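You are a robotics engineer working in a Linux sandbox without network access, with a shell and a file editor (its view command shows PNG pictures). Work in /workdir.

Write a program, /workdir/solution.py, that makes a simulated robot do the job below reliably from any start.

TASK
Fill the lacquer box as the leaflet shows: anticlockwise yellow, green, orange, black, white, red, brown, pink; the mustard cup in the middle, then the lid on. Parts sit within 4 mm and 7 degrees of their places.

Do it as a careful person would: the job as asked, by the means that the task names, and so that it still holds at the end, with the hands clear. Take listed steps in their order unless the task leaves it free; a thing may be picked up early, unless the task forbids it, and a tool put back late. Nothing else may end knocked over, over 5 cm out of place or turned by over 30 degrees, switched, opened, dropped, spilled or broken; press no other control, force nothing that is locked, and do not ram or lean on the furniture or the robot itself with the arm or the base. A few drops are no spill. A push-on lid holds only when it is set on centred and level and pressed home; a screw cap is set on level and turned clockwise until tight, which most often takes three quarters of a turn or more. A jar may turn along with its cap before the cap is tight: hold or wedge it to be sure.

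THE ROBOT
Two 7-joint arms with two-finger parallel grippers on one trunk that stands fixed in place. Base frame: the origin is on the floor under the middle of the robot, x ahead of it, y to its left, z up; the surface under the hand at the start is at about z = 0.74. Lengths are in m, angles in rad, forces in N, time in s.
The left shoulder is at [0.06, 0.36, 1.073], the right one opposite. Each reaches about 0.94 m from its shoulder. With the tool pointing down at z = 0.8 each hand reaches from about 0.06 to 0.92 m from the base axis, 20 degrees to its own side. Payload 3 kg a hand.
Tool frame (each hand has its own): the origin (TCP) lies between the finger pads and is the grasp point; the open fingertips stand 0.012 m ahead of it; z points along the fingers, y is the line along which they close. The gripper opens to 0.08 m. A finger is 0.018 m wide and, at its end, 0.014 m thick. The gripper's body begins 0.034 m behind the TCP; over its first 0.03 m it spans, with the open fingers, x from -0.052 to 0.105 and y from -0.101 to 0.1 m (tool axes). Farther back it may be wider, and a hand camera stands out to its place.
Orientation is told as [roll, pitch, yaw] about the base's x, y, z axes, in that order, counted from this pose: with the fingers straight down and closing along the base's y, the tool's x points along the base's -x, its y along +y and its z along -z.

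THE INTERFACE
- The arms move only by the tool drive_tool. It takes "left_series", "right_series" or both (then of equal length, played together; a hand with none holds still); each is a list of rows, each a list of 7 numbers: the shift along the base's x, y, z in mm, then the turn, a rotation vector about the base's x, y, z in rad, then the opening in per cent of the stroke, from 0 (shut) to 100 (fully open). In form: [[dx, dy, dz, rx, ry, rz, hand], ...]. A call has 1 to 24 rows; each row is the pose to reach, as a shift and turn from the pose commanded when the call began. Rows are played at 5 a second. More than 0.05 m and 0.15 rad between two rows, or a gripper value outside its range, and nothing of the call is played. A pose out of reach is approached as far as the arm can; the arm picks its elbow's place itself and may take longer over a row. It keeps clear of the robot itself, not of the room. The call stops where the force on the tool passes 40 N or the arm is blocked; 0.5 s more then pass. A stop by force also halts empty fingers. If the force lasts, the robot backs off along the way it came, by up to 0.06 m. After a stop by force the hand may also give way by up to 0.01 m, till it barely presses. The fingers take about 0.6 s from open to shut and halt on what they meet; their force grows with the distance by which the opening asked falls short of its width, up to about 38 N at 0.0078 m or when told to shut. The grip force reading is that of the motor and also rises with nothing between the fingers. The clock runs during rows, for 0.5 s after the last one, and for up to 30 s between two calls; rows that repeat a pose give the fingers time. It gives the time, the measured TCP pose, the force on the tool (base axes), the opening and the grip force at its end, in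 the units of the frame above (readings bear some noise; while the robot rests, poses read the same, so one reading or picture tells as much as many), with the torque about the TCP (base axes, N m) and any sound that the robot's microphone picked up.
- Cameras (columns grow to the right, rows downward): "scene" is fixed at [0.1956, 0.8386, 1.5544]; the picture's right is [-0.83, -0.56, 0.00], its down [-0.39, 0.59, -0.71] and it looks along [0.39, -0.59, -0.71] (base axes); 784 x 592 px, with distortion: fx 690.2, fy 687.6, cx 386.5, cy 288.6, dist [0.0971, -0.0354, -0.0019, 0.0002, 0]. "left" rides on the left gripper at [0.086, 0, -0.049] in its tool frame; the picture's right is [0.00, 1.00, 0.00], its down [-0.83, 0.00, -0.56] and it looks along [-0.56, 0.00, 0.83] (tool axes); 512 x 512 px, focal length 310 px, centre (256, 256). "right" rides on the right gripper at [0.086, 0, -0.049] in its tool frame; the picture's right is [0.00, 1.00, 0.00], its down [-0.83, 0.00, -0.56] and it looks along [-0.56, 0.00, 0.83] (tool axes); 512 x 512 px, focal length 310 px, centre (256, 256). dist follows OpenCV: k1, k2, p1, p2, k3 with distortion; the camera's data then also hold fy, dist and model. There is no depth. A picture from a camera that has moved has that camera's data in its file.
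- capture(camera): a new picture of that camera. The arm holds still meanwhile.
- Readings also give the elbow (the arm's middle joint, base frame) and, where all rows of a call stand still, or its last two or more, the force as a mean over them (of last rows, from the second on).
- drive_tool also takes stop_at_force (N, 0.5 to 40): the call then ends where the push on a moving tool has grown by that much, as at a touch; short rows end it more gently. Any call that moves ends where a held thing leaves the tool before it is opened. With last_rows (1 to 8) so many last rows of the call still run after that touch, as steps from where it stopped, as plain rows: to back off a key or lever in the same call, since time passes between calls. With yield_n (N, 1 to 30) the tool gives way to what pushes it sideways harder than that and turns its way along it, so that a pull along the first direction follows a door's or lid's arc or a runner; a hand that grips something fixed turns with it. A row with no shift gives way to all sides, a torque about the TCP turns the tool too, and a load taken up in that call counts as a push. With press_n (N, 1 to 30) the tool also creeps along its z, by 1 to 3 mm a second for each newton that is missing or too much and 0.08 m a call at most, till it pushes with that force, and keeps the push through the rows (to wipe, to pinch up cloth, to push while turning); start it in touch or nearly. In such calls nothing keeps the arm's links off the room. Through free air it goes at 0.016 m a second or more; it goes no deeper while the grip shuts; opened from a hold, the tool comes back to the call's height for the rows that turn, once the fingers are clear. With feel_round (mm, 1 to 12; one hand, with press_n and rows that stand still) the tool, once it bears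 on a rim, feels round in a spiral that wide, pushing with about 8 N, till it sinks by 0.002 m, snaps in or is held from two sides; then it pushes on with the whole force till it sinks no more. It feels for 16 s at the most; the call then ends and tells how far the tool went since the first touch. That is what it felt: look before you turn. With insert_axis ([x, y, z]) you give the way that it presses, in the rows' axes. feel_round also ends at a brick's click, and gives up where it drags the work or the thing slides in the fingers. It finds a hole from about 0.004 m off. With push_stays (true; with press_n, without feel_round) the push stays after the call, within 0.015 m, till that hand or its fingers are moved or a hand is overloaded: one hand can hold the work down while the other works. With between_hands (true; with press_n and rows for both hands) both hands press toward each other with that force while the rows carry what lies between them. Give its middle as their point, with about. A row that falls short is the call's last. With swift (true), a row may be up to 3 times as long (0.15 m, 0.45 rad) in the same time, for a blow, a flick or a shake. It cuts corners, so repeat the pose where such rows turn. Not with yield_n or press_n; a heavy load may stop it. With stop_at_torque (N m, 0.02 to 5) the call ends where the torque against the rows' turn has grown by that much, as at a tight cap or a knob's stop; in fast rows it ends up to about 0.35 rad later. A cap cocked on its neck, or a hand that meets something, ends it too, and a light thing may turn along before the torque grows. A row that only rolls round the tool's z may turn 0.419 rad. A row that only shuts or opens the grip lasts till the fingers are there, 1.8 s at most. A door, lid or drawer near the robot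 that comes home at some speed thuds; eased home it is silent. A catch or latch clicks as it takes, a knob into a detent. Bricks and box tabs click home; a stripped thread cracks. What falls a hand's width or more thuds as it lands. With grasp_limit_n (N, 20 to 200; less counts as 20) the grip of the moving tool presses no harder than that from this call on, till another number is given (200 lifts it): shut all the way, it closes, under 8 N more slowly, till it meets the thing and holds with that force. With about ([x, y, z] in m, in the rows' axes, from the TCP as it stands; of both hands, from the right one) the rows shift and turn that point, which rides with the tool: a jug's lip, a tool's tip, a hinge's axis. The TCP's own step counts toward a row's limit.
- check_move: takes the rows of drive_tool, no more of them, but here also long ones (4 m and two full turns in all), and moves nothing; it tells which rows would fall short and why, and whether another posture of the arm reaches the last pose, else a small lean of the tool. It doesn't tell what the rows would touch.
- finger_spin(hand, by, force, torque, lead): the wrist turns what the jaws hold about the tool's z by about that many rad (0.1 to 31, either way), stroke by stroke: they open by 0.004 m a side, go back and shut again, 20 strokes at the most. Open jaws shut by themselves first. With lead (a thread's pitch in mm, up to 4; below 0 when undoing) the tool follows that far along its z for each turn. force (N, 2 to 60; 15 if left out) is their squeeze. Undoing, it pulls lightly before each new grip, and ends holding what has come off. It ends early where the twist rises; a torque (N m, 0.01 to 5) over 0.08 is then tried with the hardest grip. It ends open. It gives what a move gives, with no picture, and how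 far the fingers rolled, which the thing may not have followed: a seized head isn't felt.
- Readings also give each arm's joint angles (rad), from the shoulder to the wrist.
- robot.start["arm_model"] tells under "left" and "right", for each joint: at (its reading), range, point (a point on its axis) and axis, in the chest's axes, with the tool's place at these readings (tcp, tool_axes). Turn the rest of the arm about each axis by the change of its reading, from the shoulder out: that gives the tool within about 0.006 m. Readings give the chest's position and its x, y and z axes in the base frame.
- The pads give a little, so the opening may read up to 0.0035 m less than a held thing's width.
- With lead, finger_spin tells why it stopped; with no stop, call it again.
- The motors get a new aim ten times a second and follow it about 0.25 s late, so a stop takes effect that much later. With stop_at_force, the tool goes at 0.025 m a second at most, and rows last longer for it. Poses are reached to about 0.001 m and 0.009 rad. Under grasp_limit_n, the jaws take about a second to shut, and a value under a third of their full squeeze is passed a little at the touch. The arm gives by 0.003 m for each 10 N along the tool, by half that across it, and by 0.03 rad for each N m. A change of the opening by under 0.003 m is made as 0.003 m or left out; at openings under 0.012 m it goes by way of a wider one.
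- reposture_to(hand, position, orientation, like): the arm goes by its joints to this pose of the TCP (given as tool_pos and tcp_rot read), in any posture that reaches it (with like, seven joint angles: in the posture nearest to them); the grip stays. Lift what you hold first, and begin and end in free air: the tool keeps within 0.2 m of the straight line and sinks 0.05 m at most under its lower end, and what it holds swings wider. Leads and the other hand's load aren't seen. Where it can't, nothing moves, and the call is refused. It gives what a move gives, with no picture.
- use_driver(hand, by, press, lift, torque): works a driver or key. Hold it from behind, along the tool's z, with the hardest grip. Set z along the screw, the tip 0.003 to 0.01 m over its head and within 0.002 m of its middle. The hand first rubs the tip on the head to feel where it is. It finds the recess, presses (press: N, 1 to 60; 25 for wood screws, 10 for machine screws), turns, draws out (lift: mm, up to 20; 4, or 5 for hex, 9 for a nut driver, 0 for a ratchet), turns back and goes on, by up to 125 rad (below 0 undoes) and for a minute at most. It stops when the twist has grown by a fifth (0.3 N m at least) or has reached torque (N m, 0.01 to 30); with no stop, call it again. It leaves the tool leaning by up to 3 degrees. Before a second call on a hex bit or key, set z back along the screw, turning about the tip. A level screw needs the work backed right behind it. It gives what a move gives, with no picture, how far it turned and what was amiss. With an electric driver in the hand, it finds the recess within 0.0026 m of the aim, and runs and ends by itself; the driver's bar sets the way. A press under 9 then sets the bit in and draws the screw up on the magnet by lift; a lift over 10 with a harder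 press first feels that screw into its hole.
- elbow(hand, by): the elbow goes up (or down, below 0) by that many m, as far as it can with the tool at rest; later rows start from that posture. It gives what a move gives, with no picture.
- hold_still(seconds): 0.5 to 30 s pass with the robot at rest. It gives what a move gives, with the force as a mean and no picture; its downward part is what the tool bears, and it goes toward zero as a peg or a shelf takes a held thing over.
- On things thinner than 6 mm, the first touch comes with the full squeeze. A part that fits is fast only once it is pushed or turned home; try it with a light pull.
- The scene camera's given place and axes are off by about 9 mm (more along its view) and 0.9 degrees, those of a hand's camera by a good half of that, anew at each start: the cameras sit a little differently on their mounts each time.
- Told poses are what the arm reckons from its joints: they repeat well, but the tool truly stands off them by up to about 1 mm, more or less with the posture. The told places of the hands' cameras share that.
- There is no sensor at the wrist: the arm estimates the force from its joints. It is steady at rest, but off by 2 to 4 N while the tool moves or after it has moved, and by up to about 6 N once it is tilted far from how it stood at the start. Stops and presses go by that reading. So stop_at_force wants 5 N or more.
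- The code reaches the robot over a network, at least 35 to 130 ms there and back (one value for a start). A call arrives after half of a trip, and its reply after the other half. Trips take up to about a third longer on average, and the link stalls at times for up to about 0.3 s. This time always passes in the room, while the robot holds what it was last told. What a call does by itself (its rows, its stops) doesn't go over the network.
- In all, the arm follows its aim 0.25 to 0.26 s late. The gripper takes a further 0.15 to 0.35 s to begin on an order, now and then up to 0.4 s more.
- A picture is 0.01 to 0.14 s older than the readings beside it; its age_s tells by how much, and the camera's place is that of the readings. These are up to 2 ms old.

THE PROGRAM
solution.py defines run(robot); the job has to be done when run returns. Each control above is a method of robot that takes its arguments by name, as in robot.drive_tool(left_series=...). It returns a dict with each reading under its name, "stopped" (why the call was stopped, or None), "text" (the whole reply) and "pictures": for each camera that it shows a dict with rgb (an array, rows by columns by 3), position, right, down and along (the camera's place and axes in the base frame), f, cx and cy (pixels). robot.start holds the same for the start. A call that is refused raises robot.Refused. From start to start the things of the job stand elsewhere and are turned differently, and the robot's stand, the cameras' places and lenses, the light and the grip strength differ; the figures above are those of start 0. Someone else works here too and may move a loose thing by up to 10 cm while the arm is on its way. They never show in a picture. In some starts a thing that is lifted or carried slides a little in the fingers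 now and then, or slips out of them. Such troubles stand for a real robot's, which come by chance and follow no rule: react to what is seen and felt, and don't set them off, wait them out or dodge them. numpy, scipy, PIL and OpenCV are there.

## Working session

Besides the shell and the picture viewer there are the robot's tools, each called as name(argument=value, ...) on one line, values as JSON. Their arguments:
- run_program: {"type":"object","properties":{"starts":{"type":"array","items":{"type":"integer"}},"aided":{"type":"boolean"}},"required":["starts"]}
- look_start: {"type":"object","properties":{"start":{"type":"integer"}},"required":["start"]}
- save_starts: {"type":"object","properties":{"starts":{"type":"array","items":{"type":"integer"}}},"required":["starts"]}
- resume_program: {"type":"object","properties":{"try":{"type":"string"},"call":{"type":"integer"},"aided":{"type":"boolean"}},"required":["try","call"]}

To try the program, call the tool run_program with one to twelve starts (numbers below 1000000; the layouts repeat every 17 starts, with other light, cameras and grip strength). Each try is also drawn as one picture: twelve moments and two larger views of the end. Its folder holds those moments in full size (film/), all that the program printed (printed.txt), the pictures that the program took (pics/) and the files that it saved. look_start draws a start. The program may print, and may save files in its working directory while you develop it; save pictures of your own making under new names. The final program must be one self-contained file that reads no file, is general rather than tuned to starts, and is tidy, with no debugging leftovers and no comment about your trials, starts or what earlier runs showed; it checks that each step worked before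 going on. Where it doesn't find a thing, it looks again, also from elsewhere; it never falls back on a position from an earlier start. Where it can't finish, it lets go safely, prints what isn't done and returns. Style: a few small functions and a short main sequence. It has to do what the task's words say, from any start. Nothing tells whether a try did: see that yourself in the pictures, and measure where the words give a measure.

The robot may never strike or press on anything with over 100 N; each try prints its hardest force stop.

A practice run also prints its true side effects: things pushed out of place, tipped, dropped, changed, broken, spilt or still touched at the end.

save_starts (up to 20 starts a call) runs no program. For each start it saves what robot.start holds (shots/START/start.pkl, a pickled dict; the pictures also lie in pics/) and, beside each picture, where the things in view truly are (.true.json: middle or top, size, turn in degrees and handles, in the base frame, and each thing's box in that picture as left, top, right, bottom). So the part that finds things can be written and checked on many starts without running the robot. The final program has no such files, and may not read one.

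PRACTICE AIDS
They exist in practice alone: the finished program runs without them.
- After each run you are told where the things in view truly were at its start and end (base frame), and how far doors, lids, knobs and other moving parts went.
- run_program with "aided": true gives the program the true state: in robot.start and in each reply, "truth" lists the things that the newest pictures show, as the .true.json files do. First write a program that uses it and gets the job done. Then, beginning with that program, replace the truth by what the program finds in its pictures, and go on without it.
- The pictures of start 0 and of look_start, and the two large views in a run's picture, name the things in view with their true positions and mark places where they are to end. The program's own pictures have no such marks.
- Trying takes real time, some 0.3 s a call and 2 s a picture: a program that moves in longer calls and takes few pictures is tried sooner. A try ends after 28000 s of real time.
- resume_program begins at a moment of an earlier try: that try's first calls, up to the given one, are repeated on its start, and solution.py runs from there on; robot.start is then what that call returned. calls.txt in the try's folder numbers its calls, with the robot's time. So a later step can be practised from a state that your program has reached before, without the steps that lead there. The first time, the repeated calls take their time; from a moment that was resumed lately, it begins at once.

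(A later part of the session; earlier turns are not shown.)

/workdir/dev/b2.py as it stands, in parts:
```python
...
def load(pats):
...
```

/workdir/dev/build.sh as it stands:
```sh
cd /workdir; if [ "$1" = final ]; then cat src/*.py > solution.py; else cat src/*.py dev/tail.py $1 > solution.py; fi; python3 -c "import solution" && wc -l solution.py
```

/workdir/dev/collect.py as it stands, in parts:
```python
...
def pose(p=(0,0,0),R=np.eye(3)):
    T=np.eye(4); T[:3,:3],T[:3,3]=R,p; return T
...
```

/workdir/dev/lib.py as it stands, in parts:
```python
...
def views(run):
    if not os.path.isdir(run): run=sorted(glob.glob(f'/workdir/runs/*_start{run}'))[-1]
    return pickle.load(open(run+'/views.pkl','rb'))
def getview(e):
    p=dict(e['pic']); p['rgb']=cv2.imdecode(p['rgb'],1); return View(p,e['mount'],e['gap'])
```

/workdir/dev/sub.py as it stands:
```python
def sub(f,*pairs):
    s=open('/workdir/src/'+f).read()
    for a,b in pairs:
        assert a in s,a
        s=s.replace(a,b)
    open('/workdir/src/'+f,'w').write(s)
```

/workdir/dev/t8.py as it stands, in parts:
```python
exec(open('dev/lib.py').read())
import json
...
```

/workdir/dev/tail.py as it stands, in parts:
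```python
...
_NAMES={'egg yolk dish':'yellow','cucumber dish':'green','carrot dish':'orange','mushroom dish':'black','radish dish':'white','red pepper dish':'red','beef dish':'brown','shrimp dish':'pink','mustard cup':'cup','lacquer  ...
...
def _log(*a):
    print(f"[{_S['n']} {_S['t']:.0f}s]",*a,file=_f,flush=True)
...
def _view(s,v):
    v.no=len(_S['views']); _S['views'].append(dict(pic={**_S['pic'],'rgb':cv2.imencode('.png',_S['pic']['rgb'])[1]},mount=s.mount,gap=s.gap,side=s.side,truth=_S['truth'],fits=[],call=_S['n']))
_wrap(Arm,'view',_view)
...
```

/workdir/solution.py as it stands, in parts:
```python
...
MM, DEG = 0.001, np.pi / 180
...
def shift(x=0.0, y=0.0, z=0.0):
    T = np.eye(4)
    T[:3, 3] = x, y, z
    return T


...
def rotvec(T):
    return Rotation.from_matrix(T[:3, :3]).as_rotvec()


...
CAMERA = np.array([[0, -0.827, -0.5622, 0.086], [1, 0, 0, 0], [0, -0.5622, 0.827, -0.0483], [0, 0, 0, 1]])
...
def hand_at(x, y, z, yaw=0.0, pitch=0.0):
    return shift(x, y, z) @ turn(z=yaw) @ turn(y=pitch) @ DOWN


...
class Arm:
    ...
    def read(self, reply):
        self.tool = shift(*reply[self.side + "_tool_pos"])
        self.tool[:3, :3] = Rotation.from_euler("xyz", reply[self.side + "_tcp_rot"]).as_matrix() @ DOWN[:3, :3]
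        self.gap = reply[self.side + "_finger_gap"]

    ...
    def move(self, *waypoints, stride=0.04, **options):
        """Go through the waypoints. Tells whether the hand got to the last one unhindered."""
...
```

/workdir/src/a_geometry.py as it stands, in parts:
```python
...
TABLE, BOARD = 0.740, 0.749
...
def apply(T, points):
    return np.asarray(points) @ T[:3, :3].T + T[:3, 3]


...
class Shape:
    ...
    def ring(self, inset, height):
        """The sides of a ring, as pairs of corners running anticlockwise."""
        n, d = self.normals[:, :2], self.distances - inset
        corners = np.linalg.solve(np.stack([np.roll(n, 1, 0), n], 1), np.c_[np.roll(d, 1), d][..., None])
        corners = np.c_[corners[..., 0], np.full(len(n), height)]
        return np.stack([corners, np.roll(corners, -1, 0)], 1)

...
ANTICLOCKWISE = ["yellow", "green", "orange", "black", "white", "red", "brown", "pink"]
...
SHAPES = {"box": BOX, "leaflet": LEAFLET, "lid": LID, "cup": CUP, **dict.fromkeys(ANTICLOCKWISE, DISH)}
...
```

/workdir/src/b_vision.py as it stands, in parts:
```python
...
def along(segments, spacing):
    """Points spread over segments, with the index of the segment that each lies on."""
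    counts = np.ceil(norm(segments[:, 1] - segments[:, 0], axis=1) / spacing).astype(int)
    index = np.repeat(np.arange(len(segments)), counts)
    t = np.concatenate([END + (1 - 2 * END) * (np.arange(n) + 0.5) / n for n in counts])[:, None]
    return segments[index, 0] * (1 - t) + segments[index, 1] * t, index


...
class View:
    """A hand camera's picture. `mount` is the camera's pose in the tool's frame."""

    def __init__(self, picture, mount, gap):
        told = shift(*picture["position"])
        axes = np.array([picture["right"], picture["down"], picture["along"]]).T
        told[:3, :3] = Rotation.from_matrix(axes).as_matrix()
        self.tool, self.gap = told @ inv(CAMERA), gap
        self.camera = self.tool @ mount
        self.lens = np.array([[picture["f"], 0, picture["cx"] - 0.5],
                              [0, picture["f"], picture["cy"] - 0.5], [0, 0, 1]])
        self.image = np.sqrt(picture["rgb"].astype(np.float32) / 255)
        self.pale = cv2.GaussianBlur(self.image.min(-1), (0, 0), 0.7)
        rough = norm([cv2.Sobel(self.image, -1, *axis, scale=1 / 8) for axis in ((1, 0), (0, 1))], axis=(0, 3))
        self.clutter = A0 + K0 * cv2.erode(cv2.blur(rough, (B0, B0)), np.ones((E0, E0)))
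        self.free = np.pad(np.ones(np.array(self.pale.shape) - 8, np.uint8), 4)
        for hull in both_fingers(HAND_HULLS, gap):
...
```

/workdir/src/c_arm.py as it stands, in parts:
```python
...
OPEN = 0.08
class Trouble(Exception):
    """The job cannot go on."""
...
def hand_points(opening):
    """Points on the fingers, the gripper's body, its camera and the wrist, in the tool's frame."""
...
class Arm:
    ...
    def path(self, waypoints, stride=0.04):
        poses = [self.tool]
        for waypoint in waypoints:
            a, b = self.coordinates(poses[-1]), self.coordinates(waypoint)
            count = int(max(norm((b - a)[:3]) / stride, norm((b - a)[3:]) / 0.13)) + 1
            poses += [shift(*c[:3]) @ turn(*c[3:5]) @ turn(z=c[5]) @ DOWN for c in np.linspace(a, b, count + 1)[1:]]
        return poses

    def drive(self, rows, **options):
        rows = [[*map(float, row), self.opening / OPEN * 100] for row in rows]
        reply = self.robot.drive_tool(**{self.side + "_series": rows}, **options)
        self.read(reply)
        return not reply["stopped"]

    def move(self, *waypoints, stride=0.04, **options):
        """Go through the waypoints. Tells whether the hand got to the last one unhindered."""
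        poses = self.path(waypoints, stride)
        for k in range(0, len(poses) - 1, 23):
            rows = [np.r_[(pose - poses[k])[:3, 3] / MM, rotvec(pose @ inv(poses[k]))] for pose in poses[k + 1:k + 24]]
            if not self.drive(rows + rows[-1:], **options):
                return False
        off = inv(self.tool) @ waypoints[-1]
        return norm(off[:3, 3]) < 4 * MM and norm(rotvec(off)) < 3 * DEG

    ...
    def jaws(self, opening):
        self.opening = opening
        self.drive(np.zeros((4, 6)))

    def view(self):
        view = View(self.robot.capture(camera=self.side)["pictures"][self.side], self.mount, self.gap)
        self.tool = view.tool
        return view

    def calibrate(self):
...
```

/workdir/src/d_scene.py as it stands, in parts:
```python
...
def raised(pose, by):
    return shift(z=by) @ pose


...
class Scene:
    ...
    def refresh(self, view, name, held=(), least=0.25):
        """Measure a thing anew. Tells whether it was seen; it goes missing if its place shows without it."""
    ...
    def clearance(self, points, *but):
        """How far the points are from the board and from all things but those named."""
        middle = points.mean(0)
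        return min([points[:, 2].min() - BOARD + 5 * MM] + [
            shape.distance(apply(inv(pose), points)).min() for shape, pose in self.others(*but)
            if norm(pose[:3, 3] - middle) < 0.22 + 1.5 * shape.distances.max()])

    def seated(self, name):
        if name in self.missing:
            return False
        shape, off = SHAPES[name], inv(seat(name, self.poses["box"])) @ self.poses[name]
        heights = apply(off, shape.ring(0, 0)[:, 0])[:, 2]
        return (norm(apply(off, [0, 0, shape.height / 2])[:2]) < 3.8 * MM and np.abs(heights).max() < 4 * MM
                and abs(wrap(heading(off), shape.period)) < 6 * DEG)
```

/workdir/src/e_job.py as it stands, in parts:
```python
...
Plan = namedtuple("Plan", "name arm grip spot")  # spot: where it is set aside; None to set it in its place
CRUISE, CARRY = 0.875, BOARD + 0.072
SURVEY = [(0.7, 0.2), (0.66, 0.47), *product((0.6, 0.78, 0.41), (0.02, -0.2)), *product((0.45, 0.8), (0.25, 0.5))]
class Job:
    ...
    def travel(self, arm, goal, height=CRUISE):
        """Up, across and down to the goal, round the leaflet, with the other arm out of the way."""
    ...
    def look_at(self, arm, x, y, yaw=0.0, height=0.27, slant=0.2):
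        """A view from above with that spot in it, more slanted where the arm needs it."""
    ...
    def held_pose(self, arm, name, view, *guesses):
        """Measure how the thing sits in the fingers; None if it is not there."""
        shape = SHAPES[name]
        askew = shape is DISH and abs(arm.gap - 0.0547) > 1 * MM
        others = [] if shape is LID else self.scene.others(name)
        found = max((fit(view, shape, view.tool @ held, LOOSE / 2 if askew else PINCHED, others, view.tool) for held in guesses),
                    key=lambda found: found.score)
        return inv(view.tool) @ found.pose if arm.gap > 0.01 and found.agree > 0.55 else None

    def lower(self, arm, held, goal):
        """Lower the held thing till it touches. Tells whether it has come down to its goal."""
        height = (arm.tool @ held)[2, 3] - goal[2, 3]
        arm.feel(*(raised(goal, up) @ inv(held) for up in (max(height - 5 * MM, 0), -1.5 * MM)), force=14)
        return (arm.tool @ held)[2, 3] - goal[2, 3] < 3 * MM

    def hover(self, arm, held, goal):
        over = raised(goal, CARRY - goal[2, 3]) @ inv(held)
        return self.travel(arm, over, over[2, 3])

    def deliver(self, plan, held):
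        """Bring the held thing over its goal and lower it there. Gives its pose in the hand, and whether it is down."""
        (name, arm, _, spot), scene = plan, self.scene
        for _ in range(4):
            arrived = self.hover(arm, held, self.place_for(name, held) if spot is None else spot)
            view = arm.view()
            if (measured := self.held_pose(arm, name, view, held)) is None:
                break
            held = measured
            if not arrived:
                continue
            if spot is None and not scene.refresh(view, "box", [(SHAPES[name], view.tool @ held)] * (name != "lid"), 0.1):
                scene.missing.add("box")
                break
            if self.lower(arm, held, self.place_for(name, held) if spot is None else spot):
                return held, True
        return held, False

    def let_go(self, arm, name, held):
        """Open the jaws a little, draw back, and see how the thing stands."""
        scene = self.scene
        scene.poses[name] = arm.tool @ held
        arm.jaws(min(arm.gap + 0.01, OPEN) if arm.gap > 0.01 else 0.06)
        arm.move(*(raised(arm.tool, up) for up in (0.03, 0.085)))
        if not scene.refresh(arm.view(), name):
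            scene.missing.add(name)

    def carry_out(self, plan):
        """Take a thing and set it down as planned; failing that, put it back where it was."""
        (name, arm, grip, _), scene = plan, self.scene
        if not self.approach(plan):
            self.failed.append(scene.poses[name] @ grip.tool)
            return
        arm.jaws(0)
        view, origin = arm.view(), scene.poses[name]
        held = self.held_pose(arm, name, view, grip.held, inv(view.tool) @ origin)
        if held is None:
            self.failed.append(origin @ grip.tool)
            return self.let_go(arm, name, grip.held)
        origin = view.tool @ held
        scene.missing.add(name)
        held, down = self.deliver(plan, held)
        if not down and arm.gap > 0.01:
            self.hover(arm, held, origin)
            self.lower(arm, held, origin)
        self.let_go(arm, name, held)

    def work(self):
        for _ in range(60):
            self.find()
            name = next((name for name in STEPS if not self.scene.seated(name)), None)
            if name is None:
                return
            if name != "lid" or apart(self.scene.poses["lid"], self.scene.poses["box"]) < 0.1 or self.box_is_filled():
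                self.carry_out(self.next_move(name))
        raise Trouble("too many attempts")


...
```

```bash
cd /workdir && sed -n 1,90p runs/008_start13/log.txt | cut -c1-200
```

```text
[7 12s] mount_from_fingers [-2.5  3.3  7.6] [-0.43  0.1  -0.32] 0.91
[13 20s] mount_from_fingers [  2.6   4.8 -13. ] [ 0.04 -0.06 -0.08] 0.88
[15 24s]  v4 discover 0 left: []
[15 24s]       found box (654.8,226.5,744.9 y-0.0 t0.2) err(-0.2,1.5,-4.1 y-0.0 t0)
[19 34s] mount_from_box [  2.6   4.8 -13. ] [ 0.06 -0.03 -0.12] 0.95 (655.1,226.1,745.1 y0.0 t0.0) err(0.1,1.1,-3.9 y0.0 t0)
[21 37s]  v7 discover left: []
[21 37s]       found leaflet (962.3,217.7,840.6 y-0.0 t59.7) 
[23 40s]  v8 discover 0 left: ['brown', 'cup', 'green', 'lid', 'orange', 'pink', 'red', 'white', 'yellow']
[23 40s]       found black (772.4,40.9,745.0 y-0.2 t0.6) err(0.4,1.0,-4.0 y-0.2 t0)
[25 48s]  v9 discover 0 left: ['brown', 'cup', 'green', 'orange', 'pink', 'red', 'white', 'yellow']
[25 48s]       found lid (636.3,499.5,745.1 y-9.1 t0.3) err(-0.8,1.3,-3.9 y-0.1 t0)
[28 58s]  v10 discover 0 left: ['orange', 'red', 'yellow']
[28 58s]       found brown (536.7,-134.1,749.6 y0.1 t0.2) err(-1.2,-0.0,0.6 y0.1 t0)
[28 58s]       found white (513.0,33.6,749.2 y-87.3 t0.1) err(-1.0,-0.4,0.2 y-0.3 t0)
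[28 58s]       found green (824.7,-66.3,749.4 y-101.8 t0.1) err(-2.3,-0.3,0.4 y0.2 t0)
[28 58s]       found cup (651.7,53.5,748.8 y0.4 t0.1) err(-1.3,-0.5,-0.2 y-0.0 t0)
[28 58s]       found pink (653.7,-47.3,749.1 y-82.2 t0.1) err(-1.3,-0.3,0.1 y-0.2 t0)
[30 64s]  v11 discover 0 left: ['orange']
[30 64s]       found red (746.8,-209.6,745.2 y-178.7 t13.1) err(-1.2,0.0,-0.2 y0.3 t13)
[30 64s]       found yellow (629.2,-189.4,749.1 y-113.0 t0.2) err(-0.8,-0.4,0.1 y0.0 t0)
[32 70s]  v12 discover 0 left: ['orange']
[34 73s]  v13 discover 0 left: ['orange']
[36 79s]  v14 discover 0 left: []
[36 79s]       found orange (417.3,-75.5,739.9 y151.3 t0.2) err(-0.7,-0.4,-0.1 y0.3 t0)
[36 79s] PLAN yellow left cost 0.0 grip (0.0,0.0,30.0 y0.0 t0.0) open 0.072 spot False
[39 89s]   v15 refresh yellow True q0.93 s0.66 v1.00 (630.2,-188.7,746.5 y-112.9 t0.1) err(0.2,0.3,-2.5 y0.1 t0) 
[39 89s]   v15 refresh brown True q1.00 s0.82 v0.91 (538.3,-133.9,746.0 y0.2 t0.2) err(0.2,0.2,-3.0 y0.2 t0) 
[39 89s]   v15 refresh red True q0.99 s0.75 v0.64 (747.1,-207.5,744.0 y-178.6 t13.8) err(-0.9,1.9,-1.5 y0.4 t13) 
[41 91s]   v16 refresh yellow True q0.97 s0.76 v1.00 (629.7,-188.7,745.9 y-113.0 t0.2) err(-0.3,0.3,-3.1 y0.0 t0) 
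[44 97s]   v17 held yellow q0.65 s0.43 v0.67 gap 0.0545 change (0.8,-0.1,-0.4 y0.2 t0.1) at (630.2,-189.0,745.4 y-112.8 t0.1) err(0.2,-0.1,-3.6 y0.2 t0)
[46 101s]   v18 held yellow q0.87 s0.60 v0.67 gap 0.0545 change (-0.0,0.1,0.2 y-0.4 t0.3) at (583.3,225.4,820.6 y-90.3 t0.1) err(0.3,-0.6,-3.4 y-0.3 t0)
[46 101s]   v18 refresh box True q0.98 s0.62 v0.56 (655.3,224.5,745.1 y0.1 t0.3) err(0.4,-0.5,-3.9 y0.1 t0) 
[47 107s]   call left ['stopped in row 24 (left hand): the force on the tool changed by as much as was asked; the commanded pose now l'] F [1.1, -0.7, 2.5]
[47 107s]   move left False {'stride': 0.003, 'stop_at_force': 14} off (-1.4,-0.1,4.7 y-0.0 t0.3) F [1.1, -0.7, 2.5]
[47 107s]   lowered (-1.5,-0.2,3.2 y-0.0 t0.3)
[47 107s] EVENT lower
[49 108s]   v19 held yellow q0.91 s0.63 v0.67 gap 0.0545 change (-0.0,-0.0,-0.0 y-0.0 t0.1) at (583.2,222.6,818.3 y-89.9 t0.4) err(0.3,-0.5,-2.7 y0.1 t0)
[49 108s]   v19 refresh box True q0.98 s0.63 v0.56 (655.5,224.6,745.3 y0.1 t0.2) err(0.6,-0.4,-3.7 y0.1 t0) 
[50 114s]   move left False {'stride': 0.003, 'stop_at_force': 14} off (-1.2,0.2,4.5 y-0.1 t0.1) F [0.4, -0.6, 5.7]
[50 114s]   lowered (-1.2,0.2,3.0 y-0.1 t0.1)
[50 114s] EVENT lower
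[52 115s]   v20 held yellow q0.85 s0.62 v0.67 gap 0.0545 change (-0.0,-0.0,-0.0 y0.0 t0.0) at (582.4,223.9,816.4 y-89.9 t0.1) err(0.4,-0.1,-3.6 y0.1 t0)
[52 115s]   v20 refresh box True q0.98 s0.62 v0.56 (655.3,224.8,745.2 y0.2 t0.2) err(0.3,-0.2,-3.8 y0.2 t0) 
[53 121s]   move left False {'stride': 0.003, 'stop_at_force': 14} off (-0.7,0.3,4.8 y-0.2 t0.1) F [2.1, -0.2, 4.4]
[53 121s]   lowered (-0.7,0.2,3.3 y-0.2 t0.1)
[53 121s] EVENT lower
[55 122s]   v21 held yellow q0.83 s0.61 v0.67 gap 0.0545 change (0.0,-0.0,-0.0 y0.0 t0.0) at (582.5,223.8,816.0 y-89.5 t0.4) err(0.6,-0.2,-3.0 y-0.5 t0)
[55 122s]   v21 refresh box True q0.95 s0.62 v0.56 (655.3,224.8,745.4 y0.1 t0.2) err(0.3,-0.2,-3.6 y0.1 t0) 
[56 128s]   move left False {'stride': 0.003, 'stop_at_force': 14} off (-1.2,0.3,4.3 y-0.0 t0.2) F [0.9, -1.1, 3.5]
[56 128s]   lowered (-1.3,0.2,2.8 y-0.0 t0.2)
[59 131s]   v22 refresh yellow True q0.94 s0.52 v0.89 (583.4,225.4,757.0 y-89.5 t0.1) err(0.4,0.4,-2.0 y0.5 t0) 
[59 131s] END yellow seated True (-0.8,0.7,1.4 y0.3 t0.2)
[59 131s] PLAN orange left cost 0.0 grip (0.0,0.0,30.0 y180.0 t0.0) open 0.072 spot False
[61 134s]   v23 refresh orange True q0.95 s0.59 v1.00 (419.9,-73.8,736.5 y151.4 t0.4) err(1.9,1.1,-3.5 y0.4 t0) 
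[63 136s]   v24 refresh orange True q0.95 s0.69 v1.00 (420.1,-73.8,737.0 y151.5 t0.5) err(2.0,1.1,-3.0 y0.5 t0) 
[66 142s]   v25 held orange q0.94 s0.65 v0.66 gap 0.0548 change (-0.1,-0.0,0.0 y-0.2 t0.3) at (419.6,-74.5,736.7 y151.0 t0.0) err(1.6,0.5,-3.3 y0.0 t0)
[69 149s]   v26 held orange q0.84 s0.58 v0.67 gap 0.0548 change (0.1,0.1,-0.1 y0.0 t0.2) at (652.2,153.2,820.9 y0.5 t0.3) err(-0.8,1.2,-3.1 y0.5 t0)
[69 149s]   v26 refresh box True q0.92 s0.57 v0.50 (653.8,226.4,745.1 y-0.2 t0.2) err(-1.2,1.4,-3.9 y-0.2 t0) 
[70 154s]   move left False {'stride': 0.003, 'stop_at_force': 14} off (-2.0,1.3,4.4 y0.0 t0.1) F [1.3, -0.6, 4.7]
[70 154s]   lowered (2.0,-1.2,2.9 y0.0 t0.1)
[73 157s]   v27 refresh orange True q0.87 s0.56 v0.89 (654.9,153.4,757.3 y-0.4 t0.1) err(-0.1,1.4,-1.7 y-0.4 t0) 
[73 157s] END orange seated True (1.3,-0.4,2.1 y-0.2 t0.3)
[73 157s] PLAN white left cost 0.0 grip (0.0,0.0,30.0 y0.0 t0.0) open 0.072 spot False
[75 162s]   v28 refresh white True q0.94 s0.65 v1.00 (514.5,34.2,746.9 y-87.3 t0.3) err(0.6,0.3,-2.1 y-0.3 t0) 
[77 163s]   v29 refresh white True q0.96 s0.74 v1.00 (514.3,33.9,746.1 y-87.2 t0.3) err(0.4,-0.0,-2.9 y-0.2 t0) 
[80 169s]   v30 held white q0.80 s0.49 v0.66 gap 0.0548 change (0.1,0.1,0.2 y-0.4 t0.1) at (514.5,33.7,745.6 y-87.3 t0.2) err(0.5,-0.2,-3.4 y-0.3 t0)
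[83 176s]   v31 held white q0.82 s0.56 v0.66 gap 0.0548 change (-0.4,0.3,0.5 y0.2 t0.2) at (726.2,229.0,820.9 y90.1 t0.3) err(0.3,3.1,-3.1 y0.1 t0)
[83 176s]   v31 refresh box True q0.94 s0.55 v0.51 (654.9,227.7,745.0 y0.0 t0.1) err(-0.1,2.7,-4.0 y0.0 t0) 
[84 182s]   move left False {'stride': 0.003, 'stop_at_force': 14} off (-2.0,0.2,5.3 y-0.1 t0.3) F [0.3, -1.1, 4.4]
[84 182s]   lowered (-1.9,0.3,3.8 y-0.1 t0.3)
[84 182s] EVENT lower
[86 184s]   v32 held white q0.84 s0.59 v0.66 gap 0.0548 change (0.0,-0.0,-0.0 y0.0 t0.0) at (727.3,230.0,816.1 y89.9 t0.2) err(-0.7,2.9,-2.9 y-0.1 t0)
[86 184s]   v32 refresh box True q0.96 s0.61 v0.48 (654.7,227.9,745.3 y-0.0 t0.1) err(-0.3,2.9,-3.7 y-0.0 t0) 
[87 189s]   move left False {'stride': 0.003, 'stop_at_force': 14} off (-2.3,-0.5,5.1 y-0.1 t0.1) F [1.0, -1.1, 4.2]
[87 189s]   lowered (-2.3,-0.4,3.6 y-0.1 t0.1)
[87 189s] EVENT lower
[89 191s]   v33 held white q0.84 s0.59 v0.66 gap 0.0548 change (-0.0,0.0,0.0 y-0.0 t0.0) at (727.6,230.1,815.7 y89.9 t0.4) err(-0.4,3.2,-3.3 y-0.1 t0)
[89 191s]   v33 refresh box True q0.98 s0.58 v0.49 (655.1,227.9,745.2 y-0.0 t0.1) err(0.1,2.9,-3.8 y-0.0 t0) 
[90 196s]   move left False {'stride': 0.003, 'stop_at_force': 14} off (-2.6,0.6,5.4 y-0.1 t0.3) F [-0.5, -1.0, 3.6]
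[90 196s]   lowered (-2.5,0.5,3.9 y-0.1 t0.3)
[90 196s] EVENT lower
[92 198s]   v34 held white q0.82 s0.58 v0.66 gap 0.0548 change (0.0,0.0,-0.0 y0.0 t0.1) at (727.9,230.6,815.8 y90.2 t0.2) err(-0.1,2.7,-3.2 y0.2 t0)
[92 198s]   v34 refresh box True q0.96 s0.59 v0.48 (654.8,227.7,745.4 y-0.0 t0.1) err(-0.2,2.7,-3.6 y-0.0 t0) 
[93 203s]   move left False {'stride': 0.003, 'stop_at_force': 14} off (-2.8,-0.4,5.0 y0.2 t0.1) F [-0.6, -0.6, 5.4]
[93 203s]   lowered (-2.7,-0.3,3.5 y0.2 t0.1)
[93 203s] EVENT lower
[93 203s] EVENT deliver white
[97 217s]   call left ['stopped in row 4 (left hand): the force on the tool changed by as much as was asked; the commanded pose now li'] F [0.2, -0.3, 0.2]
[97 217s]   move left False {'stride': 0.003, 'stop_at_force': 14} off (0.6,0.9,7.4 y-0.1 t0.2) F [0.2, -0.3, 0.2]
[97 217s]   lowered (0.7,1.0,5.9 y-0.1 t0.2)
```

```bash
cd /workdir && cp solution.py dev/sol_008.py && cat > dev/x1.py <<'EOF'

def run(robot):
    arm=Arm(robot,'left')
    def told(p):
        T=shift(*p['position']); T[:3,:3]=Rotation.from_matrix(np.array([p['right'],p['down'],p['along']]).T).as_matrix(); return T
    def rep(tag,p=None):
        p=p or robot.capture(camera='left')['pictures']['left']
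        M=inv(arm.tool)@told(p); print(tag,(arm.tool[:3,3]*1e3).round(1),(told(p)[:3,3]*1e3).round(1),(M[:3,3]*1e3).round(1),(rotvec(inv(CAMERA)@M)/DEG).round(2))
    rep('start',robot.start['pictures']['left']); rep('cap')
    for T in [hand_at(.42,.45,1),hand_at(.42,.22,.97,pitch=.45),hand_at(.65,.2,.9),hand_at(.65,.2,.9,yaw=-1.5),hand_at(.75,0,.9,yaw=1)]:
        arm.move(T); rep('moved')
        for k in range(2):
            arm.read(robot.hold_still(seconds=0.5)); rep('  still')
EOF
cat src/*.py dev/x1.py > solution.py
```

```text
(no output)
```

run_program(starts=[13,5], aided=true)

```text
start 13: the program ran to its end; ended at 27 s after 31 calls; force stops 0; side effects: none; picture: runs/009_start13/film.png
truly, at the start (base frame, m): egg yolk dish middle [0.63, -0.189, 0.764], turned -113.0 degrees; cucumber dish middle [0.827, -0.066, 0.764], turned -102.0 degrees; carrot dish middle [0.418, -0.075, 0.755], turned 151.0 degrees; mushroom dish middle [0.772, 0.04, 0.764], turned 0.0 degrees; radish dish middle [0.514, 0.034, 0.764], turned -87.0 degrees; red pepper dish middle [0.748, -0.213, 0.76], turned -179.0 degrees; beef dish middle [0.538, -0.134, 0.764], turned 0.0 degrees; shrimp dish middle [0.655, -0.047, 0.764], turned -82.0 degrees; mustard cup middle [0.653, 0.054, 0.772], turned 28.0 degrees; lacquer lid middle [0.637, 0.498, 0.788], turned 171.0 degrees; lacquer box middle [0.655, 0.225, 0.761], turned -90.0 degrees; beige platter board middle [0.655, 0.215, 0.744], turned -90.0 degrees; platter leaflet middle [0.928, 0.215, 0.873], turned -90.0 degrees
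truly, at the end (base frame, m): egg yolk dish middle [0.63, -0.189, 0.764], turned -113.0 degrees; cucumber dish middle [0.827, -0.066, 0.764], turned -102.0 degrees; carrot dish middle [0.418, -0.075, 0.755], turned 151.0 degrees; mushroom dish middle [0.772, 0.04, 0.764], turned 0.0 degrees; radish dish middle [0.514, 0.034, 0.764], turned -87.0 degrees; red pepper dish middle [0.748, -0.213, 0.76], turned -179.0 degrees; beef dish middle [0.538, -0.134, 0.764], turned 0.0 degrees; shrimp dish middle [0.655, -0.047, 0.764], turned -82.0 degrees; mustard cup middle [0.653, 0.054, 0.772], turned 28.0 degrees; lacquer lid middle [0.637, 0.498, 0.788], turned 171.0 degrees; beige platter board middle [0.655, 0.215, 0.744], turned -90.0 degrees; lacquer box middle [0.655, 0.225, 0.761], turned -90.0 degrees; platter leaflet middle [0.928, 0.215, 0.873], turned -90.0 degrees
start [ 565.2  164.8 1083.5] [ 481.1  165.7 1129.3] [ 84.1   1.  -45.7] [ 0.03 -0.15 -0.11]
cap [ 565.2  164.8 1083.5] [ 481.   165.9 1129.2] [ 84.2   1.2 -45.6] [ 0.03 -0.14 -0.09]
moved [ 419.2  450.4 1000.4] [ 335.   451.3 1046.1] [ 84.2   0.9 -45.7] [ 0.07 -0.08 -0.08]
  still [ 419.4  450.1 1000.5] [ 335.2  451.1 1046.1] [ 84.2   1.  -45.5] [ 0.03 -0.06 -0.08]
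  still [ 419.4  450.1 1000.5] [ 335.2  451.1 1046.1] [ 84.2   1.  -45.5] [ 0.03 -0.06 -0.08]
moved [419.7 219.7 969.5] [ 364.5  220.6 1047. ] [ 83.4   1.  -45.9] [-0.06 -0.13 -0.11]
  still [419.9 220.  969.8] [ 364.5  220.9 1047.1] [ 83.4   0.9 -45.8] [ 0.02 -0.07 -0.07]
  still [419.9 220.  969.7] [ 364.5  220.9 1047. ] [ 83.4   0.9 -45.8] [ 0.03 -0.07 -0.07]
moved [649.7 200.6 900. ] [566.5 201.4 946.2] [ 83.5   0.9 -45.6] [-0.03 -0.09 -0.05]
  still [650.1 200.2 900.3] [566.9 201.1 946.2] [ 83.4   1.  -45.5] [ 0.07 -0.13 -0.1 ]
  still [650.1 200.2 900.3] [566.9 201.1 946.2] [ 83.4   1.  -45.5] [ 0.08 -0.13 -0.1 ]
moved [650.5 200.5 899.9] [644.9 285.1 945.2] [ 84.6   0.2 -45.6] [-0.09 -0.01 -0.11]
  still [650.4 200.3 899.8] [644.8 285.  945.1] [ 84.7   0.4 -45.6] [-0.1  -0.04 -0.07]
  still [650.4 200.3 899.8] [644.8 285.  945.1] [ 84.7   0.4 -45.6] [-0.1  -0.04 -0.07]
moved [ 7.493e+02 -3.000e-01  8.996e+02] [704.4 -70.2 945.3] [ 83.1   0.2 -45.6] [ 0.16 -0.04 -0.01]
  still [ 7.493e+02 -2.000e-01  8.997e+02] [704.3 -70.1 945.4] [ 83.2   0.1 -45.5] [ 0.12 -0.02 -0.07]
  still [ 7.493e+02 -2.000e-01  8.997e+02] [704.3 -70.1 945.3] [ 83.2   0.1 -45.4] [ 0.12 -0.02 -0.07]

start 5: the program ran to its end; ended at 26 s after 31 calls; force stops 0; side effects: none; picture: runs/009_start5/film.png
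truly, at the start (base frame, m): egg yolk dish middle [0.668, -0.137, 0.764], turned 178.0 degrees; cucumber dish middle [0.792, -0.26, 0.764], turned -33.0 degrees; carrot dish middle [0.499, -0.151, 0.764], turned -100.0 degrees; mushroom dish middle [0.772, -0.06, 0.764], turned 0.0 degrees; radish dish middle [0.48, -0.017, 0.763], turned 179.0 degrees; red pepper dish middle [0.644, -0.276, 0.764], turned 31.0 degrees; beef dish middle [0.538, -0.234, 0.764], turned 0.0 degrees; shrimp dish middle [0.837, -0.153, 0.761], turned -164.0 degrees; mustard cup middle [0.655, -0.06, 0.772], turned -90.0 degrees; lacquer lid middle [0.655, 0.39, 0.788], turned -90.0 degrees; lacquer box middle [0.655, 0.125, 0.761], turned -90.0 degrees; beige platter board middle [0.655, 0.115, 0.744], turned -90.0 degrees; platter leaflet middle [0.928, 0.115, 0.873], turned -90.0 degrees
truly, at the end (base frame, m): egg yolk dish middle [0.668, -0.137, 0.764], turned 178.0 degrees; cucumber dish middle [0.792, -0.26, 0.764], turned -33.0 degrees; carrot dish middle [0.499, -0.151, 0.764], turned -100.0 degrees; mushroom dish middle [0.772, -0.06, 0.764], turned 0.0 degrees; radish dish middle [0.48, -0.017, 0.763], turned 179.0 degrees; red pepper dish middle [0.644, -0.276, 0.764], turned 31.0 degrees; beef dish middle [0.538, -0.234, 0.764], turned 0.0 degrees; shrimp dish middle [0.837, -0.153, 0.761], turned -164.0 degrees; mustard cup middle [0.655, -0.06, 0.772], turned -90.0 degrees; lacquer lid middle [0.655, 0.39, 0.788], turned -90.0 degrees; lacquer box middle [0.655, 0.125, 0.761], turned -90.0 degrees; beige platter board middle [0.655, 0.115, 0.744], turned -90.0 degrees; platter leaflet middle [0.928, 0.115, 0.873], turned -90.0 degrees; hall end sliding door middle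 [1.102, 0.248, 0.917], slid to 0.0 (shut 0.66, open 0.0)
truly, parts that move: hall end sliding door slides from 660 (shut) to 0 (open) mm: 0 at the start, 0 to 0 on the way, 0 at the end
start [ 586.9  193.7 1073.9] [ 500.9  192.6 1122. ] [ 86.   -1.1 -48.1] [-0.07  0.05 -0.03]
cap [ 586.9  193.7 1073.9] [ 500.9  192.7 1122. ] [ 86.   -1.  -48.1] [-0.05  0.04  0.  ]
moved [419.3 449.8 999.6] [ 333.7  448.7 1047.9] [ 85.6  -0.9 -48.3] [-0.09 -0.01  0.03]
  still [419.6 449.5 999.7] [ 333.9  448.5 1048. ] [ 85.7  -1.  -48.3] [-0.07  0.05 -0.05]
  still [419.5 449.5 999.7] [ 333.9  448.5 1048. ] [ 85.6  -1.  -48.3] [-0.08  0.05 -0.05]
moved [419.9 220.3 970.1] [ 364.2  219.1 1050.9] [ 85.3  -1.1 -48.5] [-0.06 -0.   -0.04]
  still [419.7 220.1 970.1] [ 364.   219.1 1051. ] [ 85.3  -0.9 -48.7] [-0.03 -0.02 -0.04]
  still [419.7 220.1 970.1] [ 364.   219.1 1050.9] [ 85.3  -0.9 -48.6] [-0.03 -0.02 -0.04]
moved [650.5 200.8 899.7] [565.1 199.8 948.7] [ 85.6  -0.9 -48.6] [-0.02  0.01 -0.02]
  still [650.3 200.7 899.9] [565.  199.7 948.7] [ 85.5  -1.  -48.4] [-0.08  0.09  0.01]
  still [650.3 200.7 899.8] [565.  199.7 948.7] [ 85.5  -1.  -48.5] [-0.08  0.09  0.01]
moved [650.7 199.8 900.8] [644.6 284.8 948.6] [ 85.    0.2 -48.2] [0.04 0.05 0.05]
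  still [650.7 199.7 900.8] [644.5 284.8 948.6] [ 85.1   0.1 -48.2] [0.03 0.08 0.01]
  still [650.7 199.7 900.8] [644.5 284.8 948.6] [ 85.1   0.1 -48.2] [0.04 0.08 0.01]
moved [ 7.495e+02 -6.000e-01  8.991e+02] [703.  -73.8 946.9] [ 86.6  -0.8 -48.1] [-0.09 -0.04 -0.09]
  still [ 7.496e+02 -5.000e-01  8.993e+02] [703.  -73.6 947. ] [ 86.5  -0.7 -48. ] [-0.07 -0.01 -0.  ]
  still [ 7.495e+02 -5.000e-01  8.992e+02] [703.  -73.6 947. ] [ 86.5  -0.8 -48.1] [-0.07 -0.01 -0.  ]
```

```bash
cd /workdir
python3 - <<'EOF'
import sys; sys.path.insert(0,'dev')
from sub import sub
sub('b_vision.py',
('''    """A hand camera's picture. `mount` is the camera's pose in the tool's frame."""

    def __init__(self, picture, mount, gap):
        told = shift(*picture["position"])
        axes = np.array([picture["right"], picture["down"], picture["along"]]).T
        told[:3, :3] = Rotation.from_matrix(axes).as_matrix()
        self.tool, self.gap = told @ inv(CAMERA), gap
''','''    """A hand camera's picture, with the tool at `position`. `mount` is the camera's pose in the tool's frame."""

    def __init__(self, picture, position, mount, gap):
        axes = np.array([picture["right"], picture["down"], picture["along"]]).T
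        self.tool, self.gap = shift(*position), gap
        self.tool[:3, :3] = Rotation.from_matrix(axes @ CAMERA[:3, :3].T).as_matrix()
'''))
sub('c_arm.py',
('''        view = View(self.robot.capture(camera=self.side)["pictures"][self.side], self.mount, self.gap)
        self.tool = view.tool
        return view
''','''        picture = self.robot.capture(camera=self.side)["pictures"][self.side]
        return View(picture, self.tool[:3, 3], self.mount, self.gap)

    def holds(self):
        return self.opening == 0 and self.gap > 0.02
'''),
('''        self.read(reply)
        return not reply["stopped"]
''','''        self.read(reply)
        return not reply["stopped"]
'''),
('''            if not self.drive(rows + rows[-1:], **options):
                return False
''','''            if not self.drive(rows + rows[-1:], **options):
                self.jaws(self.opening)
                return False
'''))
sub('e_job.py',
('CRUISE, CARRY = 0.875, BOARD + 0.072','CRUISE = 0.875'),
('''if arm.gap > 0.01 and found.agree > 0.55 else None''','''if arm.holds() and found.agree > 0.55 else None'''),
('''    def hover(self, arm, held, goal):
        over = raised(goal, CARRY - goal[2, 3]) @ inv(held)
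        return self.travel(arm, over, over[2, 3])
''','''    def hover(self, arm, name, held, goal):
        """Carry the held thing to above its goal, no higher than it takes to clear what lies on the way."""
        underside = along(SHAPES[name].ring(0, 0), 0.015)[0]
        points = np.r_[apply(held, underside), hand_points(0.06)]
        for height in BOARD + np.arange(0.036, 0.13, 0.004):
            over = raised(goal, height - goal[2, 3]) @ inv(held)
            across = arm.path([raised(arm.tool, over[2, 3] - arm.tool[2, 3]), over], 0.015)
            if all(self.scene.clearance(apply(pose, points)) > 0.01 for pose in across if abs(pose[2, 3] - over[2, 3]) < 1e-6):
                break
        return self.travel(arm, over, over[2, 3])

    def box_shows(self, view, name, held):
        """Measure the box anew; where its own edges are hidden, a dish that shows in its place will do."""
        scene, hiding = self.scene, [] if name == "lid" else [(SHAPES[name], view.tool @ held)]
        return scene.refresh(view, "box", hiding, 0.1) or any(
            scene.refresh(view, dish, hiding) and scene.seated(dish) for dish in ANTICLOCKWISE if scene.seated(dish))
'''),
('''            arrived = self.hover(arm, held, self.place_for''','''            arrived = self.hover(arm, name, held, self.place_for'''),
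('''not scene.refresh(view, "box", [(SHAPES[name], view.tool @ held)] * (name != "lid"), 0.1):''','''not self.box_shows(view, name, held):'''),
('''min(arm.gap + 0.01, OPEN) if arm.gap > 0.01 else 0.06''','''min(arm.gap + 0.01, OPEN) if arm.holds() else 0.06'''),
('''        if not down and arm.gap > 0.01:
            self.hover(arm, held, origin)
            self.lower(arm, held, origin)
''','''        if not down and arm.holds():
            self.hover(arm, name, held, origin)
            if arm.holds():
                self.lower(arm, held, origin)
'''),
('range(60)','range(36)'))
EOF
grep -n "slip\|left the tool" -A6 runs/008_start{1,6,11}/log.txt | cut -c1-220 | head -70; tail -5 runs/008_start6/log.txt | cut -c1-200; python3 - <<'EOF'
import pickle
V=pickle.load(open('/workdir/runs/008_start1/views.pkl','rb'))
print([e['truth'].get('black') for e in V][-3:])
for e in V[::-1]:
    if 'black' in e['truth']: print(e['truth']['black']); break
EOF
```

```text
runs/008_start1/log.txt:99:[143 298s]   call left ['stopped in row 10 (left hand): the held thing left the tool; the commanded pose is now the measured one'] F [0.3, 0.5, 0.6]
runs/008_start1/log.txt-100-[143 298s]   move left False {} off (-36.0,26.5,-0.1 y-6.6 t0.2) F [0.3, 0.5, 0.6]
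runs/008_start1/log.txt-101-[144 298s] EVENT v51 not held black gap 0.0 q0.40 s0.10 v0.66
runs/008_start1/log.txt-102-[144 298s]   v51 held black q0.40 s0.10 v0.66 gap 0.0 change (-1.1,7.6,-4.6 y5.8 t9.5) at (706.3,121.6,816.3 y44.3 t9.5) err(154.2,29.0,67.1 y-142.7 t180)
runs/008_start1/log.txt-103-[144 298s] EVENT deliver black
runs/008_start1/log.txt-104-[147 301s]   v52 refresh black False q0.56 s0.26 v1.00 (721.3,114.1,818.9 y45.7 t0.3) err(167.4,23.1,69.9 y-141.3 t180) MISSING
runs/008_start1/log.txt-105-[147 301s] END black seated False (-36.5,27.0,61.9 y-6.5 t0.2)
--
runs/008_start6/log.txt:58:[74 147s]   call left ['stopped in row 6 (left hand): the held thing left the tool; the commanded pose is now the measured one'] F [0.0, -1.1, -0.4]
runs/008_start6/log.txt-59-[74 147s]   move left False {} off (-143.2,324.8,-1.4 y156.7 t0.0) F [0.0, -1.1, -0.4]
runs/008_start6/log.txt-60-[75 147s] EVENT v29 not held white gap 0.0176 q0.14 s0.04 v0.52
runs/008_start6/log.txt-61-[75 147s]   v29 held white q0.14 s0.04 v0.52 gap 0.0176 change (-0.8,2.6,-3.0 y-2.1 t5.1) at (456.8,131.6,817.4 y-115.5 t4.9) err(36.9,-4.3,77.4 y-14.5 t0)
runs/008_start6/log.txt-62-[75 147s] EVENT deliver white
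runs/008_start6/log.txt-63-[78 155s]   call left ['stopped in row 3 (left hand): the force on the tool changed by as much as was asked; the commanded pose now li'] F [-1.2, -1.1, 2.7]
runs/008_start6/log.txt-64-[78 155s]   move left False {'stride': 0.003, 'stop_at_force': 14} off (0.6,-0.4,14.2 y0.1 t0.2) F [-1.2, -1.1, 2.7]
--
runs/008_start6/log.txt:200:[277 526s]   call left ['stopped in row 5 (left hand): the held thing left the tool; the commanded pose is now the measured one'] F [1.6, -0.6, 2.1]
runs/008_start6/log.txt-201-[277 526s]   move left False {} off (-15.3,-143.2,0.3 y0.6 t0.5) F [1.6, -0.6, 2.1]
runs/008_start6/log.txt-202-[278 526s] EVENT v101 not held cup gap 0.0 q0.28 s0.16 v0.65
runs/008_start6/log.txt-203-[278 526s]   v101 held cup q0.28 s0.16 v0.65 gap 0.0 change (-3.8,0.6,-0.1 y0.0 t6.5) at (688.5,130.4,821.2 y0.6 t6.3) err(5.0,85.6,72.1 y0.0 t0)
runs/008_start6/log.txt-204-[278 526s] EVENT deliver cup
runs/008_start6/log.txt-205-[281 530s]   v102 refresh cup False q0.20 s0.08 v0.95 (699.9,135.5,739.8 y1.9 t0.0) err(13.9,90.5,-9.2 y0.0 t0) MISSING
runs/008_start6/log.txt-206-[281 530s] END cup seated False (-13.4,-143.3,62.6 y0.7 t0.5)
--
runs/008_start11/log.txt:30:[41 88s]   call left ['stopped in row 4 (left hand): the held thing left the tool; the commanded pose is now the measured one'] F [1.5, -0.5, -1.1]
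runs/008_start11/log.txt-31-[41 88s]   move left False {} off (249.2,66.8,1.1 y82.5 t0.1) F [1.5, -0.5, -1.1]
runs/008_start11/log.txt-32-[42 88s] EVENT v16 not held yellow gap 0.0 q0.22 s0.12 v0.62
runs/008_start11/log.txt-33-[42 88s]   v16 held yellow q0.22 s0.12 v0.62 gap 0.0 change (2.5,1.8,2.4 y-1.5 t4.5) at (702.0,27.0,823.7 y-9.2 t4.5) err(-3.3,18.9,74.6 y-10.2 t0)
runs/008_start11/log.txt-34-[42 88s] EVENT deliver yellow
runs/008_start11/log.txt-35-[45 92s]   v17 refresh yellow True q0.99 s0.71 v1.00 (704.7,6.9,749.1 y0.4 t0.2) err(-0.4,-0.0,0.1 y-0.6 t0) 
runs/008_start11/log.txt-36-[45 92s] END yellow seated False (267.9,72.7,-10.2 y90.4 t0.2)
--
runs/008_start11/log.txt:110:[151 300s]   call right ['stopped in row 3 (right hand): the held thing left the tool; the commanded pose is now the measured one'] F [0.2, -0.8, 0.0]
runs/008_start11/log.txt-111-[151 300s]   move right False {} off (228.2,-189.3,-3.0 y-62.0 t0.9) F [0.2, -0.8, 0.0]
runs/008_start11/log.txt-112-[152 300s] EVENT v56 not held red gap 0.0 q0.33 s0.10 v0.57
runs/008_start11/log.txt-113-[152 300s]   v56 held red q0.33 s0.10 v0.57 gap 0.0 change (-0.4,1.5,2.3 y-0.1 t7.5) at (676.3,-107.5,822.8 y-62.1 t7.4) err(-24.4,14.7,73.7 y4.9 t0)
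runs/008_start11/log.txt-114-[152 300s] EVENT deliver red
runs/008_start11/log.txt-115-[155 304s]   v57 refresh red True q1.00 s0.74 v1.00 (701.4,-125.5,749.1 y-67.4 t0.2) err(1.4,-1.4,0.1 y-0.4 t0) 
runs/008_start11/log.txt-116-[155 304s] END red seated False (-281.3,357.6,-9.8 y157.7 t0.2)
--
runs/008_start11/log.txt:129:[179 354s]   call left ['stopped in row 24 (left hand): the held thing left the tool; the commanded pose is now the measured one'] F [0.0, -1.2, -2.0]
runs/008_start11/log.txt-130-[179 354s]   move left False {} off (-0.1,0.8,0.1 y0.1 t0.3) F [0.0, -1.2, -2.0]
runs/008_start11/log.txt-131-[180 354s] EVENT v66 not held red gap 0.0 q0.23 s0.08 v0.61
runs/008_start11/log.txt-132-[180 354s]   v66 held red q0.23 s0.08 v0.61 gap 0.0 change (-0.3,0.4,-0.8 y1.5 t6.6) at (755.7,326.2,820.0 y136.5 t6.4) err(0.2,-0.2,60.9 y1.5 t0)
runs/008_start11/log.txt-133-[180 354s] EVENT deliver red
runs/008_start11/log.txt-134-[183 358s]   v67 refresh red True q1.00 s0.60 v0.88 (755.9,327.1,759.6 y135.0 t0.1) err(-1.0,0.1,0.6 y0.0 t0) 
runs/008_start11/log.txt-135-[183 358s] END red seated True (0.7,-0.6,0.4 y0.1 t0.1)
[358 657s]   v131 held lid q0.88 s0.77 v0.31 gap 0.0277 change (-0.0,-0.1,0.1 y-0.1 t0.0) at (706.2,272.9,821.1 y-0.4 t0.0) err(0.3,-1.1,0.1 y-0.4 t0)
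[358 657s]   v131 refresh box True q0.90 s0.77 v0.22 (706.1,273.3,750.0 y-0.1 t0.1) err(1.1,-1.7,1.0 y-0.1 t0) 
[359 662s]   lowered (-0.2,-0.1,-0.5 y0.2 t0.1)
[362 666s]   v132 refresh lid True q0.85 s0.69 v0.90 (707.3,273.5,761.5 y0.1 t0.1) err(1.3,-1.5,0.5 y0.1 t0) 
[362 666s] END lid seated True (1.2,0.2,-0.5 y0.2 t0.1)
[{'name': 'mushroom dish', 'centre': [0.554, 0.091, 0.764], 'size': [0.077, 0.055, 0.03], 'yaw': -173.0, 'tilt': 180, 'foot_top_z': [0.749, 0.779]}, {'name': 'mushroom dish', 'centre': [0.554, 0.091, 0.764], 'size': [0.077, 0.055, 0.03], 'yaw': -173.0, 'tilt': 180, 'foot_top_z': [0.749, 0.779]}, {'name': 'mushroom dish', 'centre': [0.554, 0.091, 0.764], 'size': [0.077, 0.055, 0.03], 'yaw': -173.0, 'tilt': 180, 'foot_top_z': [0.749, 0.779]}]
{'name': 'mushroom dish', 'centre': [0.554, 0.091, 0.764], 'size': [0.077, 0.055, 0.03], 'yaw': -173.0, 'tilt': 180, 'foot_top_z': [0.749, 0.779]}
```

```bash
cd /workdir && python3 - <<'EOF'
s=open('dev/tail.py').read()
s=s.replace("mount=s.mount,gap=s.gap,","pos=s.tool[:3,3].copy(),mount=s.mount,gap=s.gap,")
open('dev/tail.py','w').write(s)
s=open('dev/lib.py').read()
s=s.replace("return View(p,e['mount'],e['gap'])","""
    if 'pos' not in e:
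        T=shift(*p['position']); T[:3,:3]=Rotation.from_matrix(np.array([p['right'],p['down'],p['along']]).T).as_matrix(); e['pos']=(T@inv(CAMERA))[:3,3]
    return View(p,e['pos'],e['mount'],e['gap'])""").replace("1); \n","1)\n")
open('dev/lib.py','w').write(s)
EOF
cat > dev/drop.py <<'EOF'

# ======================= DEV: deliberate drops, to test recovery
_D=dict(on=None,P=0.65,n=0,out=[],STOP=True,rng=None)
_oldhover=Job.hover
def _hover(s,arm,name,held,goal):
    if _D['rng'] is None: _D['rng']=np.random.default_rng(int(abs(arm.robot.start['left_tool_pos'][0])*1e4)+_SEED)
    _D['on']=name if _D['rng'].random()<_D['P'] and _D['n']<_MAX else None; _D['did']=False
    r=_oldhover(s,arm,name,held,goal); _D['on']=None
    _log('  hover z',round(((arm.tool@held)[2,3]-BOARD)*1e3))
    if _D['did']:
        _D['n']+=1
        t={_NAMES.get(t['name']):t for t in arm.robot.r.capture(camera='scene').get('truth') or []}.get(name) or {_NAMES.get(t['name']):t for t in arm.robot.r.capture(camera=arm.side).get('truth') or []}.get(name)
        _log('DROP',name,t and (t['centre'],t['yaw'],t.get('tilt')),'from box',t and ((np.array(t['centre'][:2])-s.scene.poses['box'][:2,3])*1e3).round())
        _D['out'].append(t and t.get('tilt',0))
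        if t and t.get('tilt',0)>55 and _D['STOP']:
            for yaw,sl in (0,.2),(0.8,.5),(-0.8,.5),(-1.8,.5):
                s.look_at(s.left if t['centre'][1]>0.1 else s.right,*t['centre'][:2],yaw,0.2,sl)
            raise Trouble('tumbled')
    return r
Job.hover=_hover
_olddrive=Arm.drive
def _drive(s,rows,**o):
    if _D['on'] and len(rows)>3 and s.holds() and not _D['did']:
        k=_D['rng'].integers(1,len(rows)-1); _D['did']=True
        R=[[*map(float,r),0 if i<k else (s.gap+0.008)/OPEN*100] for i,r in enumerate(rows[:k+3])]
        R+=R[-1:]*(k+3-len(R))
        s.robot.drive_tool(**{s.side+'_series':R[:24]}); _D['on']=None; s.jaws(0); return False
    return _olddrive(s,rows,**o)
Arm.drive=_drive
_run2=run
def run(robot):
    _run2(robot); print('drops',_D['out'])
_SEED=0; _MAX=16
EOF
sh dev/build.sh dev/drop.py; tail -8 dev/lib.py
```

```text
1016 solution.py
def views(run):
    if not os.path.isdir(run): run=sorted(glob.glob(f'/workdir/runs/*_start{run}'))[-1]
    return pickle.load(open(run+'/views.pkl','rb'))
def getview(e):
    p=dict(e['pic']); p['rgb']=cv2.imdecode(p['rgb'],1)
    if 'pos' not in e:
        T=shift(*p['position']); T[:3,:3]=Rotation.from_matrix(np.array([p['right'],p['down'],p['along']]).T).as_matrix(); e['pos']=(T@inv(CAMERA))[:3,3]
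    return View(p,e['pos'],e['mount'],e['gap'])
```

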